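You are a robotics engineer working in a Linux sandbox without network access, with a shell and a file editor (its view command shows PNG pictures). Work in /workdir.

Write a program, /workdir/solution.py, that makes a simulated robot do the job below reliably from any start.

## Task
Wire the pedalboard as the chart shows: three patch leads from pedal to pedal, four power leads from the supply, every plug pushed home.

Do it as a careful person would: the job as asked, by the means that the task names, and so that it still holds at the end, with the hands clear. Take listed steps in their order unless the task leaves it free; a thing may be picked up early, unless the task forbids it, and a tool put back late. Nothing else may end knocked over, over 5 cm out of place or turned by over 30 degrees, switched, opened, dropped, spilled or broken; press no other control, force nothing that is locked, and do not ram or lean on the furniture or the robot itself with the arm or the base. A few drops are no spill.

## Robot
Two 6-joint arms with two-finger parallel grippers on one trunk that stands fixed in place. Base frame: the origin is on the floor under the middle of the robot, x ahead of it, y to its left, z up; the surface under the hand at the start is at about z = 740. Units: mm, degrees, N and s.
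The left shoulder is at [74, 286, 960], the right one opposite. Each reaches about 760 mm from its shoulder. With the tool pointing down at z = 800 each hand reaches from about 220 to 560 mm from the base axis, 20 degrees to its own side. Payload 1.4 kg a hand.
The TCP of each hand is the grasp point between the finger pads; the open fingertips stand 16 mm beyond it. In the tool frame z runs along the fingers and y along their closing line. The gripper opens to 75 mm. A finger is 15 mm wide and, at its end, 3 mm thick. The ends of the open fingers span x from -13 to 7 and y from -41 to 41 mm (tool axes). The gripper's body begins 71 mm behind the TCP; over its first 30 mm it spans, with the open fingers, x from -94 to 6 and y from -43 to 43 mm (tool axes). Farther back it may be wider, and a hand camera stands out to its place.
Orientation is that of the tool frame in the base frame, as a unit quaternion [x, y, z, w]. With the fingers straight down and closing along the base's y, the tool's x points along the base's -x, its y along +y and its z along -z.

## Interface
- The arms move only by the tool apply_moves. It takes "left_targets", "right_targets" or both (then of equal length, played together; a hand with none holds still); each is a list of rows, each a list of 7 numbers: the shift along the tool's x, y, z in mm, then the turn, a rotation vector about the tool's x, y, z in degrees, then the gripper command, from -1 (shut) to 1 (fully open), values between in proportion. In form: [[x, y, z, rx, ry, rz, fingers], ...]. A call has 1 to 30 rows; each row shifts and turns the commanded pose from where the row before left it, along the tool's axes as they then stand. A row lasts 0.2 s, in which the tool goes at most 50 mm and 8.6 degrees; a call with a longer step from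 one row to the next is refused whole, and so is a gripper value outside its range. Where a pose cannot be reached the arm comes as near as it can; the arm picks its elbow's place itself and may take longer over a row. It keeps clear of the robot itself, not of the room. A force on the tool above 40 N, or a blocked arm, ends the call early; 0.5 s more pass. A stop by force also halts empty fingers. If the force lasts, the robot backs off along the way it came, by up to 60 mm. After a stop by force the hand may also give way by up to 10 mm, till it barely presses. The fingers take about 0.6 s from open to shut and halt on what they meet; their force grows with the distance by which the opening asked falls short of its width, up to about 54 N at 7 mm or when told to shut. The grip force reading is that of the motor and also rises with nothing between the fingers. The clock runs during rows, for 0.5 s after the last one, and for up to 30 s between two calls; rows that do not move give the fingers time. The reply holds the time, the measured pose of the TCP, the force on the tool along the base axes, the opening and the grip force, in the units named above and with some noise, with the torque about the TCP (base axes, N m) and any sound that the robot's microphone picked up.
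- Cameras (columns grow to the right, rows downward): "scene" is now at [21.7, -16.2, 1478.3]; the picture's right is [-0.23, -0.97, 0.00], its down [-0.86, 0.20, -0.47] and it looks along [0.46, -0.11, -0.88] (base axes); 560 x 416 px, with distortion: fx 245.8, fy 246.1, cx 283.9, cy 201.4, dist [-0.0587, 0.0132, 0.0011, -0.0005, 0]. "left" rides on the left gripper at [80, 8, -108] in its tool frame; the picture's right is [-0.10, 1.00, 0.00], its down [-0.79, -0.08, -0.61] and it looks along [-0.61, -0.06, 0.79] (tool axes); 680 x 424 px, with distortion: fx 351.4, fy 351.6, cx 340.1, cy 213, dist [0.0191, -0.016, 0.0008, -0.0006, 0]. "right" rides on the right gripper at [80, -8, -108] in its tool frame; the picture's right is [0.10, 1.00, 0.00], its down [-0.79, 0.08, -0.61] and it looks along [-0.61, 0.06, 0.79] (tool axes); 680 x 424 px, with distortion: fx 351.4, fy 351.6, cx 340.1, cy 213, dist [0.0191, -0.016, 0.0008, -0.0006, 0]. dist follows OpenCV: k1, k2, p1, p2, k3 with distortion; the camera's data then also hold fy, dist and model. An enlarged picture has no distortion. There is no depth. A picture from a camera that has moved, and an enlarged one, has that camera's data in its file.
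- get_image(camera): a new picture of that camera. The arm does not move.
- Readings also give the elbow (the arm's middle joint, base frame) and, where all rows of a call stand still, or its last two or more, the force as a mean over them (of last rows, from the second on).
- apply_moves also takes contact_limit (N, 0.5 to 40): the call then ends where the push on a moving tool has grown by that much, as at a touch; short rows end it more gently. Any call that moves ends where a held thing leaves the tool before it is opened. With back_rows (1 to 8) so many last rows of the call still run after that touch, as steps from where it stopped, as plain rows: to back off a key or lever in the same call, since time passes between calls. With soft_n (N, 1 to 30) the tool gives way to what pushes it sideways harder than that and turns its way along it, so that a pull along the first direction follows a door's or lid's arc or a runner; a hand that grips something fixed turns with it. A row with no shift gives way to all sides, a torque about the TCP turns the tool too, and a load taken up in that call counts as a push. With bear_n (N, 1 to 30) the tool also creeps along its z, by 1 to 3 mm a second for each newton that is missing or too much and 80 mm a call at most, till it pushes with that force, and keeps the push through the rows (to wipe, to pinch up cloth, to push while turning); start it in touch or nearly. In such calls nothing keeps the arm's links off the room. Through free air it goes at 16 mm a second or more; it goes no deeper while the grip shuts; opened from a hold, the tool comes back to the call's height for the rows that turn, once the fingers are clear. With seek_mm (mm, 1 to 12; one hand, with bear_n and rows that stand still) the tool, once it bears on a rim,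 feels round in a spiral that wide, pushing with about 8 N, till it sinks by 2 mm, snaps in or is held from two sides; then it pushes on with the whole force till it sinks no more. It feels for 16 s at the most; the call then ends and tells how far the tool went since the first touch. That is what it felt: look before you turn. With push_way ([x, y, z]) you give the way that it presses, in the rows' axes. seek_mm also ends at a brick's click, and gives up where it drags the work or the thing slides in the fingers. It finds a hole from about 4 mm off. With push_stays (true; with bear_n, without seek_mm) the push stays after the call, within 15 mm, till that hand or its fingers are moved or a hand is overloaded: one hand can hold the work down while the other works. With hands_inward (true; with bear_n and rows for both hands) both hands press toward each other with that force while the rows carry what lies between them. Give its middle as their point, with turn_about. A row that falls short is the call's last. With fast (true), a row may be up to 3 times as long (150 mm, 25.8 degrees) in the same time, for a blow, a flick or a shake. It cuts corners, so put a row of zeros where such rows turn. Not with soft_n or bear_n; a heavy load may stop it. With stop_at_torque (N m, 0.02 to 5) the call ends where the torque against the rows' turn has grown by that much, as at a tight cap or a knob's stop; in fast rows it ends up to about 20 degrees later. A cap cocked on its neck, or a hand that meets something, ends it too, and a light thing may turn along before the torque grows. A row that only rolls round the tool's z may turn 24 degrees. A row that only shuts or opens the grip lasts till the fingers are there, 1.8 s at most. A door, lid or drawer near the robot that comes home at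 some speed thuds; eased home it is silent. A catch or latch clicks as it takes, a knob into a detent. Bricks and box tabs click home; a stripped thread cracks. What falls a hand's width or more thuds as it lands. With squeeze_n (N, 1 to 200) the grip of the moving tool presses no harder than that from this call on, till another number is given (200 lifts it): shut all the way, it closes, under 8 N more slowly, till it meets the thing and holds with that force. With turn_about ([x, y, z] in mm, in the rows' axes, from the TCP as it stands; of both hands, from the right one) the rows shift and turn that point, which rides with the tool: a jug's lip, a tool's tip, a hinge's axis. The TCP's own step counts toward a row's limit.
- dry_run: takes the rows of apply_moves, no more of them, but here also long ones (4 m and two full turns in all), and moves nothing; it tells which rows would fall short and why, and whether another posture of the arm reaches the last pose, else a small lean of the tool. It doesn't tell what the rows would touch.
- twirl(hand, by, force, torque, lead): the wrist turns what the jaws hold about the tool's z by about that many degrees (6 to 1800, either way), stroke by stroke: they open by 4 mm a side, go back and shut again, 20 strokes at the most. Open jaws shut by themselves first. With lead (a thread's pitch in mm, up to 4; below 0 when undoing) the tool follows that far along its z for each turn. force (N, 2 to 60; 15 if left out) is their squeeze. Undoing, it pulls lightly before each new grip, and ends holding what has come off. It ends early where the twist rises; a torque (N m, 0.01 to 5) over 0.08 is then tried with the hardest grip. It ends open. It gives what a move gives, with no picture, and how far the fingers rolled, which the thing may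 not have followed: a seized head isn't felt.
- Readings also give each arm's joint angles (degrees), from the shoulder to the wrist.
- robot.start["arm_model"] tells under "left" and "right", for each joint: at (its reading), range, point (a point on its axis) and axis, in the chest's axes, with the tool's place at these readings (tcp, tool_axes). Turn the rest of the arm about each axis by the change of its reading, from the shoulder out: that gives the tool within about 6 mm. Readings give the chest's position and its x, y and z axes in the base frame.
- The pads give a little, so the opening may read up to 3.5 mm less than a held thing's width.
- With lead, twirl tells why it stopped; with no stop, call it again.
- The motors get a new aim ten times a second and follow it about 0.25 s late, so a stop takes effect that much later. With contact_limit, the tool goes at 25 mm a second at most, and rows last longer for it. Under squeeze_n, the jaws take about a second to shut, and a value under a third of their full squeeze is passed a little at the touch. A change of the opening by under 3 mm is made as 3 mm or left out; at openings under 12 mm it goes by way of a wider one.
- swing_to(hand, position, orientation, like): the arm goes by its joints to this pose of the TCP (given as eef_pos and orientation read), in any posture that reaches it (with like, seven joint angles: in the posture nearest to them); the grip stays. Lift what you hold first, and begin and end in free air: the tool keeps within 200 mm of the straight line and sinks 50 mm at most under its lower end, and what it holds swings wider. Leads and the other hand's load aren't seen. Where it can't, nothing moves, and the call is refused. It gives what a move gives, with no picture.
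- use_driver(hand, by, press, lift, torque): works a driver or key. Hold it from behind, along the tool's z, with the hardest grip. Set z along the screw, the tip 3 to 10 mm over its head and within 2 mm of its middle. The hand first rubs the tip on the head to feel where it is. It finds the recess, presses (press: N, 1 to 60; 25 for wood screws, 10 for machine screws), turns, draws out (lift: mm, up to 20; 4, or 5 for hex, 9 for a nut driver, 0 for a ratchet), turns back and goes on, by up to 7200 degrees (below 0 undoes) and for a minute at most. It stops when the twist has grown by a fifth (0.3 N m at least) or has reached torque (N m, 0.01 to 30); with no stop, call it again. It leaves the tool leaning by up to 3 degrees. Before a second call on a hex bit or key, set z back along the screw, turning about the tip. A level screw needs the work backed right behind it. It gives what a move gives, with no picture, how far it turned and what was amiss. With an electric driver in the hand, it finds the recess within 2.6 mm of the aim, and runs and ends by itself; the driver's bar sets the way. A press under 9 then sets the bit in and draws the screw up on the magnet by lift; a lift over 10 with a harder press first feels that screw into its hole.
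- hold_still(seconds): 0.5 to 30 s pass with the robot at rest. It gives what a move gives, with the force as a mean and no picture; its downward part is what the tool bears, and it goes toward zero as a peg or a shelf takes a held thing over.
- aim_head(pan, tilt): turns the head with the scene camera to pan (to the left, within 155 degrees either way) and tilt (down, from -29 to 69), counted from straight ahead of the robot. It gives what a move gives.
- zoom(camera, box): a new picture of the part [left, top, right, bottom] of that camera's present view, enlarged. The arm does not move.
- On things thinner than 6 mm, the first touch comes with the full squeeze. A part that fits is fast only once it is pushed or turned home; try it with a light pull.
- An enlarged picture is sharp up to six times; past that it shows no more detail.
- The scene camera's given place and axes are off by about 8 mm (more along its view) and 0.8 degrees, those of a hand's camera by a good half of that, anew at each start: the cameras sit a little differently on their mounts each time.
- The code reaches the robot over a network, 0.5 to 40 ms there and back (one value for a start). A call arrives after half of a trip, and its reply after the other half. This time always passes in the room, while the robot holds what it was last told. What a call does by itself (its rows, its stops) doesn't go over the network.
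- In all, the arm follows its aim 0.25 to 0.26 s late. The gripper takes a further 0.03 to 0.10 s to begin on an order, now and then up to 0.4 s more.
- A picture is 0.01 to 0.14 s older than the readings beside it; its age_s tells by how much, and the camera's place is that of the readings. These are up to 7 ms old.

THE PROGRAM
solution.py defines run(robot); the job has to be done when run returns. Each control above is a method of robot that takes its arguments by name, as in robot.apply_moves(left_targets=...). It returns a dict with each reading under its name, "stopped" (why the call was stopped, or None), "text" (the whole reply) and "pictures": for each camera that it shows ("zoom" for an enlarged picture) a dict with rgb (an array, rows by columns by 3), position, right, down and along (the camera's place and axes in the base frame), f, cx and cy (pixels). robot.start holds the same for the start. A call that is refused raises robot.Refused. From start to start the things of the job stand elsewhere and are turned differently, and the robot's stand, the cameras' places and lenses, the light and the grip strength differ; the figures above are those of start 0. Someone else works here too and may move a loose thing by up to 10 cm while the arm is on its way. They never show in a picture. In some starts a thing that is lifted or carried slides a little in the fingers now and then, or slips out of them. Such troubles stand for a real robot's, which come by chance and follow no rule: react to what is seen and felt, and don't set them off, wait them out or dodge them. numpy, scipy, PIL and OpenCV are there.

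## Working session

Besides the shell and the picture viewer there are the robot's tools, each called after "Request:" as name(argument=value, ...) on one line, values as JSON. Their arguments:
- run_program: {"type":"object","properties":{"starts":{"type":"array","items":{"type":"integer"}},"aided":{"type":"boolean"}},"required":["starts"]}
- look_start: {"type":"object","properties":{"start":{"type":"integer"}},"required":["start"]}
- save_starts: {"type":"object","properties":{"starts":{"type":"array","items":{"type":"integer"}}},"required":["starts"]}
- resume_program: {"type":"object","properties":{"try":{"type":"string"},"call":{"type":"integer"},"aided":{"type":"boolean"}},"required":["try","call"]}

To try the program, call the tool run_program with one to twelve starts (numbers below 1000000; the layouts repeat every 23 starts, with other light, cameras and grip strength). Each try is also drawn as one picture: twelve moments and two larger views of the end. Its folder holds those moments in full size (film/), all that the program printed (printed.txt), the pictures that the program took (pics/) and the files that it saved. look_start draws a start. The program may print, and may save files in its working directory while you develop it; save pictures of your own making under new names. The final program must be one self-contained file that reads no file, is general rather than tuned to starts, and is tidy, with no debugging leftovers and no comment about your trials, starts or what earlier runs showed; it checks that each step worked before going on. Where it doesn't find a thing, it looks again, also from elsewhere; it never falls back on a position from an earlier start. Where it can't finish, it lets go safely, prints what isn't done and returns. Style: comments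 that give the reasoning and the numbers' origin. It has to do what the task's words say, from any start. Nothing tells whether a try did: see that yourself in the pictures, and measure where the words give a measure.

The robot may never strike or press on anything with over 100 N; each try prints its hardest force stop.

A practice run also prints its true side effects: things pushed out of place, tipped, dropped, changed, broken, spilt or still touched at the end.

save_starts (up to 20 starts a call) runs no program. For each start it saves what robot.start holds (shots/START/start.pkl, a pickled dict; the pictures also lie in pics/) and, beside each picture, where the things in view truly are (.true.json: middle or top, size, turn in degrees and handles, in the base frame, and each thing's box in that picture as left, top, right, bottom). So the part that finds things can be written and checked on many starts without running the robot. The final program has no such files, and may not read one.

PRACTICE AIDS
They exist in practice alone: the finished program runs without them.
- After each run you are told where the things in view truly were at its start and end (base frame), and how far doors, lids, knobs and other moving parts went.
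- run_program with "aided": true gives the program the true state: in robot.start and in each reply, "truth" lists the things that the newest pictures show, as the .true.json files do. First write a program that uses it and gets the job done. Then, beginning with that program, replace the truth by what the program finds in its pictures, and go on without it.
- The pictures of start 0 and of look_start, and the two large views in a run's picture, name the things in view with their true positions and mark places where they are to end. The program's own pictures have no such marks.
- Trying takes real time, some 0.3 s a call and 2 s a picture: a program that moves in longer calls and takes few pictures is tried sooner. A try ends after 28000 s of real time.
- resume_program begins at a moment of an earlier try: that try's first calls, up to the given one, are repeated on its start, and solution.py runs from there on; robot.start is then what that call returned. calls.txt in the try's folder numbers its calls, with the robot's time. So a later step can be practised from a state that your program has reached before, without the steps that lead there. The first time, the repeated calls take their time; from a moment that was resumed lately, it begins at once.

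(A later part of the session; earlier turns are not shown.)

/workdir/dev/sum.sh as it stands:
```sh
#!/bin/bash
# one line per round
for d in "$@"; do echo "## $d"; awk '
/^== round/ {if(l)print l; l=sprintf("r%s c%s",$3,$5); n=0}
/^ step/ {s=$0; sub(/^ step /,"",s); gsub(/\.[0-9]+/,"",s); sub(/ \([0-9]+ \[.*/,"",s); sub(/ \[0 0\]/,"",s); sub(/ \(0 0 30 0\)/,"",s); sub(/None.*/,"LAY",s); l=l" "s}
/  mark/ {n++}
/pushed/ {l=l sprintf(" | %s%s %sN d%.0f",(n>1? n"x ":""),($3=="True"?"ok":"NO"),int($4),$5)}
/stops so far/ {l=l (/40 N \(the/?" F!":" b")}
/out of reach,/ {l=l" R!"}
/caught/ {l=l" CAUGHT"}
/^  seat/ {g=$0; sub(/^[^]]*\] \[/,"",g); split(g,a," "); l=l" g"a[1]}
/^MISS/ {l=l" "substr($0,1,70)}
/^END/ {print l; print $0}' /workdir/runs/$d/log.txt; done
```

```bash
cd /workdir/dev; sed -n 331,630p p4.py
```

```text
        return max(fits, key=lambda fit: fit[0])[1:]

    def close_on(self, grasp, middle, axes):
        """Brings the fingers down round a plug in this pose, and shuts them."""
        arm, kind, heading = grasp.arm, grasp.kind, bearing(axes[:, 0])
        by_cable = kind.grip > kind.body
        middle = middle + (axes[:, 0] - towards(heading)) * (kind.body / 2 - kind.grip)     # as if level at the pads
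        p, R = grip_pose(kind, middle, heading, *grasp.style)
        q, margin = arm.solve(p, R, arm.q)
        if margin < 1:        # the last joint is at its limit: stay a little more askew
            R = about(EZ, -arm.side * np.sign(q[5]) * (1 - max(margin, -8))) @ R
        detour = [(p + grasp.aside + height * EZ, R) for height in (HOVER + 14, 19) if grasp.aside.any()]
        arm.send(arm.route(*detour, (p + 19 * EZ, R)))
        arm.settle(p + 14 * EZ, R, 2, 3)
        left = arm.settle(p, R, 1.5, 2)
        dbg.log('  down', left @ about(EZ, heading), arm.reply[arm.name + '_force'])  #DBG
        if left[2] < -4.5:
            raise Miss('a finger came down on something')
        if pitch_of(axes) > STEEP:      # in a light grip it turns level when it is set down on the table
            arm.grip(0, squeeze=2)
            caught, sink = arm.opening > kind.width - 2.5, (middle[2] - TABLE - kind.width / 2) * EZ
            if not caught:
                arm.grip(opening_for(kind, grasp.style.skew))
            left = arm.settle(p - sink, R, 1, 4)
            middle, axes = middle - sink - left * caught, about(EZ, heading)
            dbg.log('  flatten', caught, arm.opening, sink[2], left)  #DBG
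        elif (by_cable or grasp.style.lean) and not grasp.style.lift:      # the tips have to slide on the table
            arm.nudge(p - 6 * EZ, R)
        arm.grip(0)
        dbg.log('  grip', arm.opening, (arm.pose()[0] - p) @ about(EZ, heading))  #DBG
        # The pads give about 1 mm. A cable is too thin to tell; the next look shows if it has come along.
        if not by_cable and not kind.width - 2.5 < arm.opening < kind.width + 1:
            raise Miss(f'the fingers closed at {arm.opening:.1f} mm, not on the plug alone')
        p, R = arm.pose()
        along = axes[:, 0] @ R * [1, 0, 1]
        along /= norm(along)
        across = EY * -np.sign(along[0])
        return Hold(kind, (middle + (towards(heading) - axes[:, 0]) * (kind.body / 2 - kind.grip) - p) @ R * [1, 0, 1],
                    np.array([along, across, np.cross(along, across)]).T)

    def check_hold(self, arm, hold):
        """Measures the plug between the fingers; their flat pads leave it free only in their plane."""
        kind = hold.kind
        if arm.opening < kind.width - 2.5:
            raise Miss('the plug has slipped out')
        view = arm.in_tool(arm.zoom(body_corners(*hold, 7)))
        middle, axes, strength = fit_plug(view, kind._replace(width=kind.held), *hold[1:], (2, .7, 2), (1.5, 4, .7))
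        dbg.log('  hold', (middle - hold.middle) @ hold.axes, rotv(hold.axes.T @ axes) / RAD, strength, 'at', middle @ posture(0.).T, arm.opening)  #DBG
        # Its distance, told by its size alone, is no surer than what was known before.
        return Hold(kind, view.p + (middle - view.p) * (1 + norm(hold.middle - view.p) / norm(middle - view.p)) / 2, axes)

    def let_go(self, arm, kind):
        arm.grip(kind.width + 9)
        p, R = arm.pose()
        arm.go((p + 20 * EZ, R), (np.r_[p[:2], CARRY + 10], R))

    def lay(self, arm, kind, p, R):
        """Sets the held plug down with the tool in this pose."""
        arm.carry((np.r_[p[:2], CARRY], R), (p + 10 * EZ, R))
        arm.settle(p + EZ, R, 2, 1)
        self.let_go(arm, kind)

    # Putting a plug in.

    def sight(self, arm, socket):
        """Where the arm has to reckon this socket's mouth, by what its own camera shows."""
        mouth = SOCKETS[socket] * EY
        for again in (False, True):
            view, seen = arm.look()
            if seen:
                target = view.p + view.R @ seen.R.T @ (mouth - seen.p)
                dbg.log('  target', target - mouth)  #DBG
                if again or norm(target - mouth) < 3:
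                    return target
            if not again:
                self.watch()
        raise Miss(f'the hand camera does not see {socket}')

    def insert(self, arm, hold, socket):
        """From above the socket, with a plug in the hand, until it is in."""
        # The mouth guides a pin from 2 mm off. The height is the least sure, so after a miss that
        # is varied first.
        drives = 0
        for i, (dy, dz) in enumerate(((0, 0), (0, 0), (0, -1.6), (0, 1.6), (1.6, 0), (-1.6, 0), (0, -3.2), (0, 3.2))):
            if i in (0, 1, 4):
                mouth = self.sight(arm, socket)
            hold = self.check_hold(arm, hold)
            tip, R = hold.aligned()
            target = mouth + (0, dy, dz)
            if i == 0:
                arm.go((target + (-16, 0, 18) - R @ tip, R), (target - 9 * EX - R @ tip, R))
            arm.settle(target - 5.5 * EX - R @ tip, R, 1.5, 3)
            for depth in (-4, -2.5, -1):      # small steps, in which no joint has to turn back
                arm.nudge(target + depth * EX - R @ tip, R)
                dbg.log('     step', depth, arm.pose()[0] + arm.pose()[1] @ tip - target)  #DBG
            dbg.mark(self, arm, hold, target, socket)  #DBG
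            push = Push(arm, hold, target)
            if push.enter():
                if self.seat(push, socket):
                    return
                drives += 1
            arm.go((target - 8 * EX - R @ tip, R))
            if drives == 2:       # it gave way but didn't go in: the plug isn't held as it seems
                break
        raise Miss(f'the pin did not find {socket}')

    def seat(self, push, socket):
        """Drives the plug in as far as it goes, and notes how far that is. False if it isn't in at all."""
        self.seated[socket] = 3
        if push.drive(18 if socket in self.snapped else 28):      # a plug snaps only once
            self.seated[socket] = 0
            self.snapped.add(socket)
        elif ((depth := push.depth()) > 15 and push.kind is PATCH) or push.holds():
            self.seated[socket] = np.clip(push.kind.pin - depth, 3, push.kind.pin - 3)
            push.press(0, 0, 0)
        else:
            del self.seated[socket]
        if push.bracing:
            self.withdraw(push.arm.other)
        return socket in self.seated

    def gap(self, arm, socket):
        """How far the plug in this socket stands out. Its body sinks 1 mm into the socket's rim."""
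        kind, expected = TAKES[socket], self.seated[socket]
        home = np.array([1 - kind.body / 2, SOCKETS[socket], 0])
        middle, axes, strength, view = self.measure(arm, kind, home - expected * EX, np.eye(3), (2.5, .7, 2.5), (10, 2, 1.5))
        dbg.log('  seat', socket, middle - home, view.drop(middle, 0) - home, rotv(axes) / RAD, strength)  #DBG
        return (home - view.drop(middle, 0))[0]

    def push_home(self, arm, socket):
        """Takes hold of a plug that stands out of its socket, and pushes it home."""
        kind = TAKES[socket]
        grasp = Grasp(arm, kind, Style(0., 0., STYLES[socket_costs(arm, socket).argmin(), 2], 0.), np.zeros(3))
        p, R = grip_pose(kind, np.array([-kind.body / 2 - self.seated[socket], SOCKETS[socket], 0]), 0., *grasp.style)
        arm.width = opening_for(kind, 0)
        arm.go((np.r_[p[:2], 70], R), (p + HOVER * EZ, R), swing=True)
        mouth = self.sight(arm, socket)
        gap = np.clip(self.gap(arm, socket), 0, kind.pin)
        if socket in self.snapped and gap < HOME:
            self.seated[socket] = 0
            return
        if gap > 5:
            self.snapped.discard(socket)
        try:
            hold = self.close_on(grasp, mouth - (kind.body / 2 + gap) * EX, np.eye(3))
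        except Miss:
            if arm.opening < kind.width - 2.5:       # the plug has fallen out
                del self.seated[socket]
            raise
        p, R = arm.pose()
        if not self.seat(Push(arm, hold, (p + R @ hold.aligned()[0]) * [0, 1, 1] + mouth * EX), socket):
            self.insert(arm, hold, socket)
        self.let_go(arm, kind)
        if self.seated[socket] and gap < 1:       # it looks home and goes no farther
            self.seated[socket] = 0

    def inspect(self):
        """Looks at all plugs from close by, and notes those that no longer are home."""
        for arm in self.arms:
            arm.width = 75
            for y in (208 * arm.side, 76 * arm.side):
                arm.go((np.array([-45, y, 65]), posture(0.)), swing=True)
                bare = find_marks(arm.look()[0], 3)[0]
                for socket in [socket for socket in self.seated if abs(SOCKETS[socket] - y) < 62]:
                    if (norm(bare - SOCKETS[socket] * EY) < 1).any():       # the socket's ring shows
                        self.seated[socket] = 3
                    elif (gap := self.gap(arm, socket)) > HOME:
                        self.seated[socket] = gap
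            self.park(arm)

    # The whole job.

    def perform(self, step, eye):
        arm = step.grasp.arm
        hold = self.take(step.lead.colour, step.plug, step.grasp, eye)
        self.tries.append(step.socket or step.lead.colour)
        p, R = arm.pose()
        if step.grasp.aside.any():
            arm.carry((p + 7 * EZ, R), (p + step.grasp.aside + 7 * EZ, R))
        p = p + step.grasp.aside
        if step.socket is None:
            arm.carry((np.r_[p[:2], CARRY], R))
            self.lay(arm, hold.kind, *step.way[0])
            return
        arm.carry((p + 25 * EZ, R))
        hold = self.check_hold(arm, hold)
        arm.carry((np.r_[p[:2], CARRY], R), *step.way)
        self.insert(arm, hold, step.socket)
        self.tries.clear()
        self.let_go(arm, hold.kind)

    def withdraw(self, arm):
        p, R = arm.pose()
        arm.send(arm.arc(arm.aim, arm.solve(np.r_[p[:2], max(p[2] + 10, 80)], R, arm.q)[0]))
        self.park(arm)

    def put_down(self, arm, planner, step):
        """Lays a held plug down. One whose lead is half in goes back to where it lay. Any other stays
        close by, for its stiff cable would push other leads off the table if it were drawn back."""
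        kind, (p, R) = step.grasp.kind, arm.pose()
        if p[0] > STAGE and p[2] < CARRY - 10:
            arm.go((p - 8 * EX, R), (np.r_[STAGE, p[1], CARRY], R))
            p, R = arm.pose()
        if step.lead.socket:
            lying = np.r_[step.plug.middle[:2], TABLE + kind.width / 2] + step.grasp.aside
            return self.lay(arm, kind, *grip_pose(kind, lying, step.plug.heading, *step.grasp.style))
        dx, dy, turn = corners(np.arange(0, -121, -20), np.arange(-60, 61, 30), (0, -30, 30, -60, 60)).T
        places, Q = np.c_[min(p[0], STAGE) + dx, p[1] + dy, 0 * dx + TABLE + 18], about(EZ, turn) @ R
        blocked = (arm.solve(places, Q, arm.q)[1] < 1) | hits_board(places, Q, 22, self.seated)
        i = np.argmin(np.hypot(dx, dy) / 40 + np.abs(turn) / 30 + 6 * planner.under_arch(places, heading_of(Q)) + NEVER * blocked)
        self.lay(arm, kind, places[i], Q[i])

    def clear(self):
        """Opens the fingers, and takes both arms off the table."""
        for arm in self.arms:
            for _ in range(3):
                try:
                    if arm.pose()[0][2] < 150 or arm.width == 0:
                        arm.grip(max(arm.width, 22))
                        self.withdraw(arm)
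                    break
                except Miss as why:
                    print(f'{arm.name} arm: {why}')

    def next_plug(self):
        """Looks the table over, and takes the best step that it finds."""
        for views in self.outlooks():
            planner = Planner(self, views[0], *self.survey(views))
            if steps := planner.steps():
                break
        else:
            return False
        step, arm = steps[0], steps[0].grasp.arm
        dbg.step(self, steps)  #DBG
        self.leads = [lead for lead in planner.leads if lead is not step.lead]
        try:
            self.perform(step, planner.eye)
            self.park(arm)
        except Miss:
            self.misses.append((arm, pads_on(step.grasp.kind, *step.plug[:2])))
            if arm.width == 0 and arm.opening > 3 and arm.pose()[0][2] > TABLE + 28 and step.socket not in self.seated:
                self.put_down(arm, planner, step)
            raise
        return True

    def wire(self):
        for arm in self.arms:
            self.park(arm)
        self.locate_board()
        for arm in self.arms:
            self.calibrate(arm)
        self.work()

    def work(self):
        pushes, inspected = [], False
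        for _ in range(60):
            dbg.checkpoint(self)  #DBG
            pushes = [socket for socket in pushes if socket in self.seated]
            socket = next((socket for socket, gap in self.seated.items() if gap and pushes.count(socket) < 3), None)
            try:
                if socket:
                    pushes.append(socket)
                    arm = min(self.arms, key=lambda arm: socket_costs(arm, socket).min() - np.sign(arm.side * SOCKETS[socket]) * 5)
                    self.watch()
                    self.push_home(arm, socket)
                    self.park(arm)
                elif len(self.seated) < len(TAKES):
                    inspected = False
                    if not self.next_plug():
                        print('No loose plug can be taken.')
                        return
                elif not inspected:
                    self.inspect()
                    inspected = True
                else:
                    return
            except (Miss, self.robot.Refused) as why:
                print(f'Once more, for {why}')
                dbg.log('MISS', why)  #DBG
                self.clear()


def run(robot):
    job = Job(robot)
    job = dbg.begin(job)  #DBG
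    try:
        job.wire()
    except (Miss, robot.Refused) as why:
        print(f'Stopped: {why}')
        job.clear()
    open_sockets = [socket for line in CHART for socket in line[1:] if job.seated.get(socket) != 0]
    print('Not done: ' + ', '.join(open_sockets) if open_sockets else 'All seven leads are in.')
    dbg.end(job)  #DBG
```

```bash
cd /workdir/dev; ./sum.sh 049_start57 049_start58 049_start41 049_start62 049_start65
```

```text
## 049_start57
r1 c27 9 blue [-260 -88] -98 right (8 0 20 0) DELAY IN | ok 13N d32
r2 c71 2 blue [-212 136] 107 right PHASE OUT  | ok 12N d36
r3 c112 11 orange [-190 -104] -93 right (0 0 20 0) REVERB IN | ok 15N d32
r4 c154 9 orange [-186 -163] 151 right (180 0 30 0) LAY
r5 c174 2 orange [-148 -111] 120 right (-8 0 20 0) DELAY OUT  | ok 10N d33
r6 c214 12 orange [-122 181] -82 left PHASE IN | ok 10N d31
r7 c254 12 orange [-184 217] 155 left (180 0 30 0) LAY
r8 c275 2 orange [-85 306] 88 left (0 0 20 2) DRIVE OUT  MISS a finger came down on something
r9 c293 6 orange [-86 304] 87 left (0 0 20 2) DRIVE OUT  MISS a finger came down on something
r10 c309 10 orange [-86 304] 86 left (0 0 20 2) DRIVE OUT  MISS a finger came down on something
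r11 c324 14 orange [-86 304] 87 left (0 0 20 2) DRIVE OUT  MISS a finger came down on something
r12 c339 18 orange [-86 304] 87 left (0 0 20 2) DRIVE OUT  MISS a finger came down on something
r13 c352 22 orange [-86 304] 86 left (0 0 20 2) DRIVE OUT  MISS a finger came down on something
r14 c365 24 orange [-88 310] 83 right TUG 66 LAY
r15 c384 16 orange [-129 287] 111 left (180 0 30 0) LAY
r16 c403 25 orange [-94 301] 89 left (0 0 20 2) DRIVE OUT  | ok 13N d33
r17 c448 5 black [-134 -218] -98 right supply 4 | ok 10N d9
r18 c494 4 black [-174 -181] -58 right REVERB 9V  | NO 18N d19
r19 c540 g-2.0 | ok 13N d10
r20 c562 6 white [-140 -31] 75 right DELAY 9V | ok 15N d10
r21 c606 0 white [-166 -48] 100 right supply 3  | ok 10N d8
r22 c647 15 white [41 360] 61 left PHASE 9V | ok 13N d9
r23 c696 22 white [-179 30] -129 left LAY
r24 c716 29 white [-161 11] -116 left [-0 -20] LAY
r25 c735 12 white [-142 -9] -114 right (27 0 30 0) [-15 -26] supply 2  | ok 13N d9
r26 c770 17 black [-161 312] 171 left (180 0 30 0) LAY F! MISS stopped in row 1 (left hand): the force on the tool passed its li
r27 c786 21 black [-161 312] 169 left (180 0 30 0) LAY
r28 c807 15 black [-80 119] -105 left [-15 26] DRIVE 9V | ok 15N d12
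r29 c857 3 black [-170 98] -85 left [10 0] supply 1  | ok 10N d11 R! MISS the right arm fell short
r30 c902 g0.7 g0.8 g0.5 g-1.2 g-0.3 g-0.3 g0.2 g-0.5 g-0.4 g-1.0 g-0.3 g-0.6 g-0.8 g-0.7
r31 c926
END calls 926 t 1380.80 real 2752.43 cpu 103.75
## 049_start58
r1 c27 13 blue [-198 -108] -86 left (0 -15 30 0) DELAY IN | NO 12N d34
r2 c76 g-2.5 | ok 10N d31
r3 c94 0 blue [-200 135] 95 left PHASE OUT  | ok 10N d32
r4 c134 12 orange [-151 59] -80 left [-5 8] REVERB IN | NO 10N d29
r5 c176 g-4.3 | ok 10N d29
r6 c195 2 orange [-187 -167] 157 right (0 -15 30 0) DELAY OUT  | ok 15N d32
r7 c243 17 orange [-141 -108] 82 left (-16 0 20 2) PHASE IN | ok 10N d31
r8 c284 8 orange [-185 123] -151 left (180 0 -20 0) LAY
r9 c306 2 orange [-137 282] 112 left (0 0 30 2) DRIVE OUT  | ok 10N d35
r10 c353 6 black [-121 256] 93 left supply 1 | ok 10N d12
r11 c402 0 black [-146 201] 52 left DRIVE 9V  R! MISS the left arm fell short
r12 c417 4 black [-146 201] 52 left DRIVE 9V  | ok 10N d9
r13 c453 6 black [-52 1] 89 right REVERB 9V | ok 13N d10
r14 c503 0 black [-133 -53] 61 right supply 4  | ok 13N d13
r15 c538 7 white [-79 291] 89 left PHASE 9V | ok 10N d10
r16 c587 0 white [-171 25] -114 left supply 2  MISS the fingers closed at 0.0 mm, not on the plug alone
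r17 c608 4 white [-171 22] -118 left supply 2  MISS the fingers closed at 0.0 mm, not on the plug alone
r18 c626 8 white [-169 19] -118 left supply 2  | ok 15N d10
r19 c670 16 white [-84 -317] -86 left LAY
r20 c691 12 white [-101 -90] 60 right [-43 25] DELAY 9V | ok 15N d9
r21 c736 4 white [-135 -25] 81 right [-43 25] supply 3  | ok 10N d11
r22 c775 g-0.1 g0.3 g-0.6 g-0.4 g-0.8 g-0.6 g-0.9 g-0.4 g-0.4 g-0.9 g-0.7 g-1.0 g-0.8 g-1.3
r23 c799
END calls 799 t 1207.50 real 2356.18 cpu 97.43
## 049_start41
r1 c27 15 blue [-269 317] 88 left PHASE OUT | ok 10N d31
r2 c71 9 blue [-286 -60] -128 left (0 0 45 0) LAY
r3 c94 1 blue [-121 -165] -87 right (0 0 20 2) DELAY IN  | ok 15N d32
r4 c137 11 orange [-200 331] 81 left DRIVE OUT | ok 13N d31
r5 c183 3 orange [-187 174] -157 left (27 0 30 0) PHASE IN  | ok 10N d32
r6 c226 10 orange [-199 -205] -93 right (0 0 20 0) REVERB IN | ok 13N d33
r7 c266 2 orange [-178 -151] 144 right (-16 0 20 0) DELAY OUT  | ok 15N d33
r8 c313 5 white [-168 65] 68 right DELAY 9V | 2x ok 10N d7
r9 c369 0 white [-181 -40] 118 right supply 3  MISS the fingers closed at 0.0 mm, not on the plug alone
r10 c390 4 white [-181 -40] 118 right supply 3  MISS the fingers closed at 0.0 mm, not on the plug alone
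r11 c409 8 white [-183 -37] 123 right supply 3  | ok 10N d10
r12 c451 6 white [-45 330] 80 left PHASE 9V | ok 10N d9
r13 c497 0 white [-186 60] -106 left supply 2  | 2x ok 18N d11
r14 c553 8 black [-115 -252] -85 right [10 0] supply 4 | ok 15N d12
r15 c607 3 black [-156 -199] -64 right [20 0] REVERB 9V  | ok 10N d12
r16 c646 8 black [-131 278] 99 left (-8 0 30 0) DRIVE 9V | ok 10N d11
r17 c695 0 black [-198 118] -90 left supply 1  | ok 13N d12
r18 c736 g0.4 g0.4 g0.2 g0.5 g0.4 g-0.6 g0.9 g-0.0 g-0.0 g-0.9 g0.0 g-0.7 g0.0 g-0.1
r19 c760
END calls 760 t 1129.00 real 2287.94 cpu 76.68
## 049_start62
r1 c27 14 orange [-193 -267] -93 right REVERB IN | ok 13N d32
r2 c68 1 orange [-173 -140] 137 right (-8 0 20 0) DELAY OUT  | ok 18N d32
r3 c114 18 orange [-171 307] 87 left (0 0 20 0) DRIVE OUT | ok 10N d33
r4 c157 0 orange [-176 150] -143 left PHASE IN  | ok 13N d32
r5 c200 19 blue [-227 -195] -89 right (0 -15 20 0) DELAY IN | ok 15N d31
r6 c248 17 blue [-222 104] 88 left TUG 96 (180 -25 30 0) LAY
r7 c268 18 blue [-228 57] 94 left TUG 51 (180 -25 30 0) LAY
r8 c289 21 blue [-234 104] 96 left TUG 96 (180 -25 30 0) LAY F! MISS stopped in row 1 (left hand): the force on the tool passed its li
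r9 c306 21 blue [-243 85] 103 right TUG 96 (0 -25 30 0) LAY
r10 c325 2 blue [-171 133] 85 right PHASE OUT  | NO 12N d25
r11 c366 g-9.0 | ok 15N d31
r12 c389 3 black [-54 68] 81 right REVERB 9V | ok 13N d11
r13 c441 2 black [-152 -90] 56 right supply 4  | ok 10N d12
r14 c480 6 white [-129 -325] -91 right DELAY 9V | ok 10N d8
r15 c526 0 white [-164 -54] 98 right supply 3  | ok 13N d9
r16 c564 8 white [-30 315] 76 left (-8 0 30 0) PHASE 9V | ok 10N d9
r17 c610 2 white [-181 68] -96 left supply 2  | ok 10N d10
r18 c649 18 black [-131 324] 91 left DRIVE 9V | ok 13N d12
r19 c701 4 black [-147 74] -64 left [0 30] supply 1  | ok 10N d12
r20 c739 g0.0 g0.2 g0.1 g0.1 g-0.2 g-0.0 g1.0 g-0.3 g-1.9 g-1.3 g-0.5 g-0.8 g-0.4 g-0.4
r21 c763
END calls 763 t 1132.20 real 2159.61 cpu 79.12
## 049_start65
r1 c27 11 blue [-225 126] 92 left (-16 0 20 0) PHASE OUT | ok 10N d32
r2 c70 3 blue [-200 -110] -87 left (0 0 30 2) DELAY IN  | NO 12N d24
r3 c108 g-8.1 | ok 13N d30
r4 c129 10 orange [-168 214] 93 left (0 0 30 2) DRIVE OUT | ok 15N d30
r5 c172 7 orange [-183 162] -148 left (180 0 20 0) LAY R! MISS the left arm fell short
r6 c188 9 orange [-183 162] -148 right (188 0 30 0) LAY
r7 c208 0 orange [-144 111] -118 left (0 0 30 2) PHASE IN  | ok 10N d31
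r8 c252 13 orange [-167 -315] -96 right (0 0 20 0) REVERB IN | ok 15N d33
r9 c294 0 orange [-151 -115] 117 right DELAY OUT  | ok 10N d32
r10 c336 6 white [-89 279] 96 left PHASE 9V | ok 10N d9
r11 c381 0 white [-182 41] -112 left supply 2  | ok 10N d9
r12 c419 6 black [-144 294] 97 left supply 1 | ok 13N d11
r13 c470 0 black [-154 204] 59 left DRIVE 9V  | ok 10N d11
r14 c508 7 white [-83 -280] -87 right [10 0] DELAY 9V | ok 18N d10
r15 c559 0 white [-167 -49] 102 right supply 3  | ok 15N d11
r16 c600 11 black [-114 84] 73 right [-34 20] REVERB 9V CAUGHT CAUGHT MISS its cable has caught on something
r17 c619 16 black [-163 -210] -94 left [10 0] supply 4 | 2x ok 10N d10
r18 c680 3 black [-135 -153] -38 right [10 17] REVERB 9V  | ok 10N d12
r19 c717 g-0.6 g0.0 g-0.8 g0.1 g-0.0 g-0.0 g-0.1 g-0.5 g-0.4 g0.2 g-0.4 g-0.6 g-0.5 g-0.7
r20 c741
END calls 741 t 1113.00 real 2208.16 cpu 84.51
```

```bash
cd /workdir/dev; ./sum.sh 049_start31 049_start32 049_start37 049_start38 049_start40 049_start44 049_start48; ls ../runs/049_start57 | head -50; cat dbg.py
```

```text
## 049_start31
r1 c27 9 blue [-256 149] 86 left (0 0 20 2) PHASE OUT | ok 15N d32
r2 c72 3 blue [-254 -93] -118 left DELAY IN  | NO 12N d23
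r3 c113 g-8.3 | ok 13N d30
r4 c133 9 orange [-175 -265] -90 right (8 0 20 0) REVERB IN | ok 10N d33
r5 c174 1 orange [-181 -155] 149 right (0 0 20 0) DELAY OUT  | ok 15N d34
r6 c219 11 orange [-201 242] 96 left (0 0 30 2) DRIVE OUT | ok 10N d31
r7 c261 8 orange [-185 165] -152 left (180 0 30 0) LAY
r8 c280 3 orange [-162 128] -130 left (8 0 20 2) PHASE IN  | ok 13N d32
r9 c328 6 white [-60 -32] 86 left (-27 0 30 0) PHASE 9V | ok 13N d9
r10 c373 1 white [-152 1] -110 left [-10 0] supply 2  | ok 10N d11
r11 c413 7 black [-163 189] 106 left (-8 0 30 0) DRIVE 9V | ok 10N d11
r12 c465 1 black [-176 77] -73 left supply 1  | ok 10N d10
r13 c502 10 black [-141 -321] -92 right (8 0 30 0) REVERB 9V | ok 13N d11
r14 c554 4 black [-179 -132] 59 right supply 4  F! | ok 15N d16
r15 c597 18 white [-73 286] 99 left supply 3 | ok 15N d8
r16 c647 4 white [-142 -139] -92 right (27 0 30 0) [-0 -10] DELAY 9V  | ok 10N d10
r17 c684 g0.3 g-0.1 g-0.6 g0.3 g0.3 g-0.1 g-1.2 g-0.3 g-0.4 g-0.5 g0.6 g0.3 g0.9 g1.3
r18 c708
END calls 708 t 1097.20 real 2142.86 cpu 75.37
## 049_start32
r1 c27 10 blue [-238 209] 90 left PHASE OUT | ok 13N d31
r2 c71 2 blue [-242 -98] -110 left DELAY IN  | NO 12N d22
r3 c112 g-9.5 | ok 13N d30
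r4 c134 10 orange [-203 -259] -98 right (27 0 30 0) REVERB IN | ok 15N d33
r5 c177 1 orange [-183 -160] 152 right (0 0 20 0) DELAY OUT  | ok 10N d34
r6 c222 11 orange [-166 123] -73 left (0 0 30 2) PHASE IN | ok 10N d31
r7 c261 8 orange [-184 220] 156 left (180 0 30 0) LAY
r8 c285 1 orange [-94 303] 89 left (0 0 30 2) DRIVE OUT  | 2x ok 10N d32
r9 c342 5 black [-30 66] 82 left (0 15 30 0) DRIVE 9V | ok 10N d10
r10 c390 0 black [-153 88] -55 left supply 1  | ok 10N d10
r11 c427 5 white [-117 2] -102 left [26 15] PHASE 9V | ok 10N d8
r12 c474 0 white [-174 31] -110 left supply 2  | ok 10N d10
r13 c514 13 white [-129 -58] 89 right [-0 -20] DELAY 9V | ok 10N d8
r14 c559 16 white [-193 -65] 124 right LAY MISS out of the right arm's reach
r15 c586 8 white [-87 33] 96 left (-16 0 30 0) [-0 -10] supply 3  | ok 15N d10
r16 c627 16 black [-139 312] 85 left supply 4 | ok 10N d12
r17 c681 9 black [-151 -108] -51 right [30 0] REVERB 9V  | ok 10N d11
r18 c721 g-0.0 g0.0 g-0.5 g-0.3 g-0.5 g-0.5 g-0.6 g-0.3 g-2.0 g-0.9 g0.0 g-0.4 g0.2 g0.1
r19 c745
END calls 745 t 1095.90 real 2193.32 cpu 72.54
## 049_start37
r1 c27 10 blue [-256 173] 96 left (0 0 30 2) PHASE OUT | ok 10N d32
r2 c73 3 blue [-209 -112] -92 left DELAY IN  | NO 12N d23
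r3 c112 g-10.4 | ok 15N d30
r4 c134 9 orange [-200 115] -90 left PHASE IN | ok 13N d32
r5 c175 7 orange [-185 218] 158 left (180 0 30 0) LAY
r6 c193 1 orange [-157 262] 130 left (0 0 20 0) DRIVE OUT  | ok 10N d35
r7 c236 8 orange [-148 -212] -86 right (16 0 20 2) REVERB IN | ok 15N d32
r8 c277 0 orange [-183 -158] 151 right (0 0 20 0) DELAY OUT  | ok 10N d33
r9 c320 6 black [-58 18] 89 left DRIVE 9V | ok 18N d12
r10 c375 1 black [-160 82] -65 left supply 1  | ok 15N d9
r11 c414 8 white [-80 330] 86 left PHASE 9V | ok 10N d10
r12 c462 0 white [-162 17] -113 left [-5 8] supply 2  | ok 13N d11
r13 c504 13 white [-118 -71] 92 right [-0 -10] DELAY 9V | ok 13N d9
r14 c551 19 white [-181 -59] 112 right LAY
r15 c569 23 white [-163 -13] 110 right LAY
r16 c588 7 white [-81 22] 94 left (-8 0 30 0) [-0 -20] supply 3  | ok 10N d8
r17 c630 16 black [-128 329] 88 left supply 4 | ok 14N d13
r18 c687 3 black [-158 -198] -65 right (8 0 30 0) [20 0] REVERB 9V  | ok 10N d11
r19 c724 g-0.7 g-0.5 g-0.9 g-0.1 g-2.4 g-0.2 g-0.5 g-0.5 g-0.4 g-0.5 g0.1 g-0.2 g0.1 g-0.4
r20 c748 g-2.4 | NO 18N d10
r21 c772 g-2.1
r22 c778
END calls 778 t 1191.30 real 2355.12 cpu 82.31
## 049_start38
r1 c27 13 blue [-264 -192] -99 right (8 0 20 0) DELAY IN | ok 10N d32
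r2 c70 10 blue [-210 131] 101 right LAY
r3 c92 1 blue [-109 161] 77 left (0 0 20 2) PHASE OUT  | ok 13N d33
r4 c133 9 orange [-180 -217] -94 right REVERB IN | ok 10N d33
r5 c174 6 orange [-182 -159] 149 left (180 0 30 0) LAY
r6 c195 0 orange [-146 -111] 120 right DELAY OUT  | ok 10N d33
r7 c241 12 orange [-131 131] -89 left PHASE IN | ok 10N d32
r8 c280 10 orange [-186 217] 157 left (180 0 20 0) LAY
r9 c300 1 orange [-124 284] 102 left (-8 0 20 0) DRIVE OUT  | ok 10N d33
r10 c342 5 black [-90 36] 86 right REVERB 9V | ok 13N d11
r11 c391 2 black [-168 -83] 63 right supply 4  | ok 15N d12
r12 c431 6 white [-142 -311] -95 right DELAY 9V | ok 10N d10
r13 c478 0 white [-175 -63] 107 right supply 3  | ok 10N d10
r14 c518 7 black [-95 311] 82 left DRIVE 9V | ok 10N d12
r15 c570 0 black [-212 105] -90 left supply 1  | ok 18N d13
r16 c615 8 white [-27 332] 82 left (0 15 30 0) PHASE 9V | 2x ok 13N d8
r17 c678 0 white [-173 24] -113 left supply 2  | ok 18N d11
r18 c721 g-0.2 g-0.4 g-0.6 g0.1 g-0.8 g-1.1 g-0.7 g0.0 g0.0 g-0.1 g-0.1 g-0.2 g-0.2 g-0.4
r19 c745
END calls 745 t 1093.60 real 2228.89 cpu 70.21
## 049_start40
r1 c29 12 blue [-243 188] 91 left (0 0 20 0) PHASE OUT | ok 13N d31
r2 c70 7 blue [-230 -107] -104 left LAY
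r3 c90 12 blue [-124 -160] -88 right (8 0 20 2) DELAY IN  MISS stopped in row 2 (right hand): the held thing left the tool; the 
r4 c107 19 blue [-120 -160] -81 right (0 0 20 2) DELAY IN  | ok 13N d33
r5 c149 12 orange [-240 316] 101 left (0 0 30 2) DRIVE OUT | ok 10N d32
r6 c190 6 orange [-187 173] -155 left (180 0 30 0) LAY
r7 c210 1 orange [-146 111] -121 left (0 0 20 2) PHASE IN  | ok 10N d33
r8 c252 11 orange [-215 -240] -98 right (16 0 20 0) REVERB IN | ok 13N d33
r9 c290 2 orange [-184 -161] 152 right (-8 0 20 0) DELAY OUT  | ok 15N d34
r10 c333 4 white [-176 39] 108 right DELAY 9V | ok 13N d10
r11 c380 0 white [-178 -33] 117 right supply 3  | ok 15N d13
r12 c422 4 black [-67 267] 86 left supply 1 | ok 10N d12
r13 c470 0 black [-148 196] 52 left DRIVE 9V  | ok 10N d10
r14 c507 5 black [-77 -234] -83 right [10 -17] REVERB 9V | ok 10N d11
r15 c558 2 black [-180 -106] 67 right supply 4  | ok 15N d14
r16 c598 6 white [-134 135] -89 left [-5 8] PHASE 9V | ok 13N d9
r17 c647 0 white [-169 25] -110 left supply 2  | ok 18N d12
r18 c688 g0.2 g0.4 g-0.1 g0.5 g0.1 g-0.4 g0.1 g0.4 g0.6 g0.2 g0.7 g0.6 g0.3 g0.5
r19 c712
END calls 712 t 1088.40 real 2158.57 cpu 83.04
## 049_start44
r1 c27 12 orange [-131 216] 90 left (0 0 20 0) DRIVE OUT | ok 13N d33
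r2 c65 0 orange [-162 131] -131 left (0 0 20 0) PHASE IN  | ok 10N d32
r3 c104 14 blue [-177 268] 84 left PHASE OUT | ok 15N d30
r4 c147 8 blue [-221 -106] -100 left LAY
r5 c168 1 blue [-116 -163] -79 right (0 0 20 2) DELAY IN  | ok 10N d34
r6 c207 13 orange [-116 -115] 82 right DELAY OUT | ok 13N d34
r7 c248 10 orange [-180 -221] -152 right (180 0 30 0) LAY
r8 c267 4 orange [-133 -279] -116 right (16 0 20 2) REVERB IN  | ok 15N d34
r9 c312 4 white [-53 277] 91 left PHASE 9V | ok 10N d8
r10 c359 0 white [-163 16] -113 left supply 2  | ok 13N d11
r11 c401 6 white [-97 -335] -94 right DELAY 9V | ok 13N d11
r12 c452 0 white [-182 -85] 110 right supply 3  | ok 15N d10
r13 c492 6 black [-49 -299] -91 right supply 4 | ok 18N d12
r14 c547 4 black [-128 -199] -54 right [-20 34] REVERB 9V  | ok 13N d12
r15 c585 7 black [-101 295] 90 left supply 1 | ok 13N d12
r16 c632 1 black [-125 200] 50 left [-5 8] DRIVE 9V  | ok 10N d10
r17 c669 g-0.2 g-0.1 g0.1 g-0.2 g-0.4 g-0.2 g-0.2 g1.3 g0.3 g-0.0 g0.2 g0.2 g0.1 g0.1
r18 c693
END calls 693 t 1076.90 real 2220.71 cpu 71.48
## 049_start48
r1 c29 13 orange [-176 -268] -100 right (0 -15 30 0) REVERB IN | ok 10N d32
r2 c73 3 orange [-179 -152] 143 right (0 -25 30 0) DELAY OUT  | ok 10N d34
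r3 c117 14 orange [-137 96] -72 left (0 0 30 2) PHASE IN | ok 18N d33
r4 c161 12 orange [-182 226] 151 left (180 0 -20 0) LAY
r5 c181 3 orange [-137 278] 111 right DRIVE OUT  | ok 10N d34
r6 c224 16 blue [-181 56] 95 right (0 -15 30 2) PHASE OUT | NO 12N d25
r7 c265 g-11.1 | ok 18N d30
r8 c289 4 blue [-165 -140] -91 left DELAY IN  | NO 12N d24
r9 c327 g-10.6 | ok 15N d30
r10 c349 2 white [-70 -15] 89 right DELAY 9V | ok 10N d9
r11 c391 0 white [-138 -32] 81 right supply 3  | ok 18N d10
r12 c432 10 white [-30 304] 89 left (-16 0 30 0) PHASE 9V | ok 15N d10
r13 c480 2 white [-138 105] -62 left supply 2  | ok 15N d11
r14 c521 13 black [-33 -304] -87 right (0 15 30 0) supply 4 | ok 13N d10
r15 c575 9 black [-134 -203] -55 right (-8 0 30 0) [0 30] REVERB 9V  | ok 15N d12
r16 c614 20 black [-71 181] 102 left (180 0 30 0) [-50 0] LAY
r17 c636 20 black [-126 186] 97 right [10 -17] LAY
r18 c656 15 black [-124 244] 93 left (-27 0 30 0) [17 10] DRIVE 9V | ok 13N d9
r19 c706 6 black [-161 93] -66 left (0 -15 30 0) [17 10] supply 1  F! | ok 13N d11
r20 c747 g0.1 g-0.0 g-0.4 g-0.8 g-0.6 g-1.2 g-0.5 g0.1 g-0.1 g-0.3 g-0.6 g-0.7 g-0.7 g-0.8
r21 c771
END calls 771 t 1184.20 real 2422.66 cpu 92.50
calls.txt
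ck027.pkl
ck071.pkl
ck112.pkl
ck154.pkl
ck174.pkl
ck214.pkl
ck254.pkl
ck275.pkl
ck293.pkl
ck309.pkl
ck324.pkl
ck339.pkl
ck352.pkl
ck365.pkl
ck384.pkl
ck403.pkl
ck448.pkl
ck494.pkl
ck540.pkl
ck562.pkl
ck606.pkl
ck647.pkl
ck696.pkl
ck716.pkl
ck735.pkl
ck770.pkl
ck786.pkl
ck807.pkl
ck857.pkl
ck902.pkl
ck926.pkl
d001_survey.pkl
d002_hover.pkl
d003_fit.pkl
d004_fit.pkl
d005_fit.pkl
d006_survey.pkl
d007_hover.pkl
d008_fit.pkl
d009_fit.pkl
d010_fit.pkl
d011_fit.pkl
d012_survey.pkl
d013_hover.pkl
d014_fit.pkl
d015_fit.pkl
d016_fit.pkl
d017_survey.pkl
d018_hover.pkl
"""Recording for development only."""
import pickle, time, copy, os, sys, numpy as np, cv2
np.set_printoptions(precision=1,suppress=True,linewidth=220,legacy='1.25')
lags=[]; ON=False; forecast={}; N=[0]; T0=time.time(); F=None; CALLS=[0]; NOW=[0]; RESUME=None; STOP=99; ROUND=[0]
def fmt(a):
    if isinstance(a,(float,np.floating)): return '%.2f'%a
    if isinstance(a,(list,tuple)): return '('+' '.join(map(fmt,a))+')'
    if isinstance(a,np.ndarray): return '['+' '.join('%.1f'%x for x in a.ravel())+']'
    return str(a)
def log(*a):
    s=' '.join(map(fmt,a))
    if F: F.write(s+'\n'); F.flush()
    elif not ON: print(s)
def pack(v):
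    v=copy.copy(v); v.rgb=cv2.imencode('.png',v.rgb)[1]; return v
def unpack(v):
    v=copy.copy(v); v.rgb=cv2.imdecode(v.rgb,1); return v
def save(tag,x):
    if not ON: return
    N[0]+=1; pickle.dump(x,open('d%03d_%s.pkl'%(N[0],tag),'wb')); log('   <d%03d>'%N[0])
class Rec:
    def __init__(s,r): s.r=r; s.start=r.start; s.Refused=r.Refused
    def __getattr__(s,n):
        def f(**k):
            CALLS[0]+=1; r=getattr(s.r,n)(**k); NOW[0]=r.get('t',NOW[0]); return r
        return f
def attach(job,robot):
    job.robot=robot
    for a in job.arms: a.robot=robot
def begin(job):
    global ON,F
    ON=True; F=open('log.txt','w'); robot=Rec(job.robot)
    if RESUME:
        fresh=job; job,CALLS[0]=pickle.load(open(RESUME,'rb')); job.wire=job.work
        for k,v in fresh.__dict__.items(): job.__dict__.setdefault(k,v)
    attach(job,robot); return job
def end(job): log('END calls',CALLS[0],'t',NOW[0],'real',time.time()-T0,'cpu',time.process_time()); print('calls',CALLS[0],'real',round(time.time()-T0))
def checkpoint(job):
    if not ON: return
    ROUND[0]+=1
    r=job.robot; attach(job,None); w=job.__dict__.pop('wire',None)
    for a in job.arms: a.reply={k:v for k,v in a.reply.items() if k!='pictures'}
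    pickle.dump((job,CALLS[0]),open('ck%03d.pkl'%CALLS[0],'wb')); attach(job,r)
    log('== round',ROUND[0],'call',CALLS[0],'t',NOW[0],'real',time.time()-T0)
    if ROUND[0]>STOP: raise sys.modules[type(job).__module__].Miss('debug stop')
def mark(job,*a):
    if not ON: return
    r=job.robot; attach(job,None); w=job.__dict__.pop('wire',None)
    for x in job.arms: x.reply={k:v for k,v in x.reply.items() if k!='pictures'}
    pickle.dump((job,CALLS[0],a),open('mk%03d.pkl'%CALLS[0],'wb')); attach(job,r); log('  mark',CALLS[0])
def load(robot,f):
    global ON,F
    ON=True; F=open('log.txt','w'); job,CALLS[0],a=pickle.load(open(f,'rb')); attach(job,Rec(robot)); return (job,*a)
def reply(r):
    x=[l for l in r['text'].split('\n') if l and not l.startswith(('left','right','t:','chest','head')) and (r['stopped'] or not l.startswith('(stops so') or 'heard' in l)]
    x=[l for l in x if r['stopped'] or not l.startswith('stops so')]+[l for l in r['text'].split('\n') if 'reach' in l]
    if x: log('  !',x)
def fit(view,*a): save('fit',(pack(view),*a)) if ON else None
def hover(plan,plug,near):
    log('  near',[((p.middle-plug.middle)[:2],p.heading-plug.heading,p.score) for p in near]); save('hover',(plan.rgb,plan.low,plug,near))
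def push(force,tip,rot,arm): log('    F',force,tip,rot,np.array(arm.reply[arm.name+'_force']))
def survey(job,plan,leads,views):
    if not ON: return
    save('survey',([pack(v) for v in views],dict(job.seated),leads))
    im=plan.rgb[...,::-1].copy()
    for l in leads:
        for p in l.course[::2]:
            i,j=np.round(p[:2]-plan.low).astype(int)
            if 0<=i<im.shape[0] and 0<=j<im.shape[1]: im[i,j]=(0,255,0)
        for p in l.plugs:
            a=(p.middle[:2]-plan.low)[::-1]; d=np.array([np.sin(np.radians(p.heading)),np.cos(np.radians(p.heading))])
            cv2.line(im,tuple(map(int,a)),tuple(map(int,a+d*22)),(255,0,255),1)
    cv2.imwrite('plan%02d.png'%ROUND[0],im[::-1,::-1])
def step(job,steps):
    for s in steps[:3]:
        log(' step' if s is steps[0] else '    or',s.cost,s.lead.colour,s.plug.middle[:2],s.plug.heading,s.grasp.arm.name,*(["TUG",s.grasp.kind.grip] if s.grasp.kind.grip>20 else []),s.grasp.style,s.grasp.aside[:2],s.socket,(s.way[-1][0],np.degrees(np.arctan2(-s.way[-1][1][0,1],s.way[-1][1][1,1]))) if s.socket is None else forecast.get(id(s.way),''))
    forecast.clear()
```

```bash
cd /workdir/runs; ls 049_start57 | grep -v pkl; ls 049_start57/film; awk '/^== round 8 /,/^== round 11 /' 049_start57/log.txt | cut -c1-220 | grep -v '<d'
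```

```text
calls.txt
film
film.png
log.txt
pics
plan01.png
plan02.png
plan03.png
plan04.png
plan05.png
plan06.png
plan07.png
plan08.png
plan09.png
plan10.png
plan11.png
plan12.png
plan13.png
plan14.png
plan15.png
plan16.png
plan17.png
plan18.png
plan20.png
plan21.png
plan22.png
plan23.png
plan24.png
plan25.png
plan26.png
plan27.png
plan28.png
plan29.png
printed.txt
solution.py
00_0s.png
01_56s.png
02_90s.png
03_148s.png
04_208s.png
05_334s.png
06_463s.png
07_680s.png
08_796s.png
09_983s.png
10_1152s.png
11_1381s.png
== round 8 call 275 t 428.40 real 866.27
slid ([0.2 -0.0 0.0] 0.01)
 lead orange PHASE IN 4 (([-86.0 306.0] 89 1.02))
 lead white None 3 (([-135.0 -35.0] 75 1.19) ([-185.0 -247.0] -102 1.15))
 lead white None 17 (([-60.0 166.0] -116 1.17) ([40.0 360.0] 61 1.16))
 lead black None 8 (([-135.0 -219.0] -99 1.03) ([-74.0 79.0] 77 0.98))
 lead black None 49 (([-103.0 299.0] 113 0.90))
 step 2.91 orange [-85.7 306.1] 88.86 left (0.00 0.00 20.00 2.50) [0.0 0.0] DRIVE OUT 
  no marks left 4
  near (([-5.4 7.8] -3.38 1.10))
  hover [-2.6 5.9 7.8] z 7.79 (-0.00 9.54) [5.6 9.4 -3.1] 1.31
  hover [-0.1 0.0 1.6] z 1.63 (-0.00 7.91) [-11.9 8.2 -1.9] 2.01
     settle [0.0 -1.1 -7.7] [0.4 0.6 -0.5]
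     settle [-2.4 0.5 2.0] [0.2 0.4 -0.2]
     settle [3.1 -1.7 1.6] [-0.2 -0.2 0.1]
     settle [-0.0 -0.2 -15.6] [-0.1 0.0 0.1]
     settle [-2.9 0.9 -7.3] [0.2 1.0 0.1]
  down [0.5 2.9 -6.6] (-1.20 1.10 8.70)
MISS a finger came down on something
== round 9 call 293 t 453.80 real 896.59
slid ([0.1 0.0 0.0] 0.01)
 lead orange PHASE IN 3 (([-86.0 305.0] 87 1.04))
 lead white None 3 (([-135.0 -35.0] 75 1.19) ([-185.0 -247.0] -102 1.15))
 lead white None 19 (([40.0 360.0] 61 1.16) ([-60.0 166.0] -116 1.17))
 lead black None 7 (([-135.0 -218.0] -99 1.03) ([-74.0 79.0] 76 1.00))
 step 6.90 orange [-86.2 304.6] 87.03 left (0.00 0.00 20.00 2.50) [0.0 0.0] DRIVE OUT 
    or 23.48 orange [-86.2 304.6] 87.03 right (0.00 0.00 45.00 0.00) [0.0 0.0] None ([-128.4 285.0 -24.8] 105.00)
    or 24.88 orange [-86.2 304.6] 87.03 left (180.00 0.00 30.00 0.00) [0.0 0.0] None ([-132.4 300.0 -23.8] -75.00)
  no marks left 4
  near (([-5.1 8.4] -3.63 1.04))
  hover [-3.3 5.6 7.9] z 7.93 (-0.00 11.90) [2.4 11.9 -2.7] 1.14
  hover [-0.6 0.0 1.5] z 1.55 (-0.00 6.98) [-14.3 7.3 -1.9] 1.71
  hover [-4.6 2.9 3.4] z 8.65 (18.00 13.62) [0.9 -4.2 6.5] 1.43
  hover [-3.9 -0.5 -3.6] z 8.21 (34.00 29.90) [-1.8 -3.4 12.8] 1.04
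  hover [0.5 -2.8 -3.2] z 15.98 (30.00 30.47) [2.8 0.4 -1.4] 0.83
     settle [-2.3 1.8 -7.3] [0.5 0.6 -0.2]
     settle [-0.1 0.1 0.8] [0.1 0.2 0.0]
     settle [-0.1 0.1 -13.2] [0.1 0.2 0.0]
     settle [-0.2 -0.2 -7.0] [0.1 0.3 0.3]
  down [-0.2 0.3 -6.4] (-1.40 0.20 9.00)
MISS a finger came down on something
== round 10 call 309 t 475.10 real 921.75
slid ([0.1 -0.0 0.0] 0.01)
 lead orange PHASE IN 3 (([-86.0 305.0] 87 1.06))
 lead white None 3 (([-135.0 -35.0] 75 1.19) ([-185.0 -247.0] -102 1.14))
 lead white None 19 (([40.0 360.0] 61 1.16) ([-60.0 166.0] -116 1.17))
 lead black None 7 (([-135.0 -219.0] -99 1.03) ([-74.0 79.0] 77 0.99))
 step 10.74 orange [-86.2 304.5] 86.83 left (0.00 0.00 20.00 2.50) [0.0 0.0] DRIVE OUT 
    or 25.34 orange [-86.2 304.5] 86.83 right (0.00 0.00 45.00 0.00) [0.0 0.0] None ([-128.4 285.0 -24.8] 105.00)
    or 28.74 orange [-86.2 304.5] 86.83 left (180.00 0.00 30.00 0.00) [0.0 0.0] None ([-132.4 300.0 -23.8] -75.00)
  no marks left 4
  near (([-5.0 8.2] -3.52 1.06))
  hover [1.9 5.5 2.3] z 2.34 (-0.00 6.08) [-12.6 6.3 -1.9] 1.42
  hover [-0.7 -0.0 1.9] z 1.92 (-0.00 7.99) [-13.4 8.2 -1.3] 1.94
     settle [-3.5 -0.2 -5.5] [0.2 0.6 -0.5]
     settle [-1.0 -1.2 2.4] [0.2 0.3 0.1]
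     settle [2.0 -0.7 1.2] [-0.2 -0.3 0.1]
     settle [-1.3 0.8 -14.2] [0.0 0.2 0.1]
     settle [-3.0 1.6 -7.4] [0.4 0.9 -0.1]
  down [1.3 3.1 -6.9] (0.30 0.60 7.70)
MISS a finger came down on something
== round 11 call 324 t 497.40 real 944.66
```

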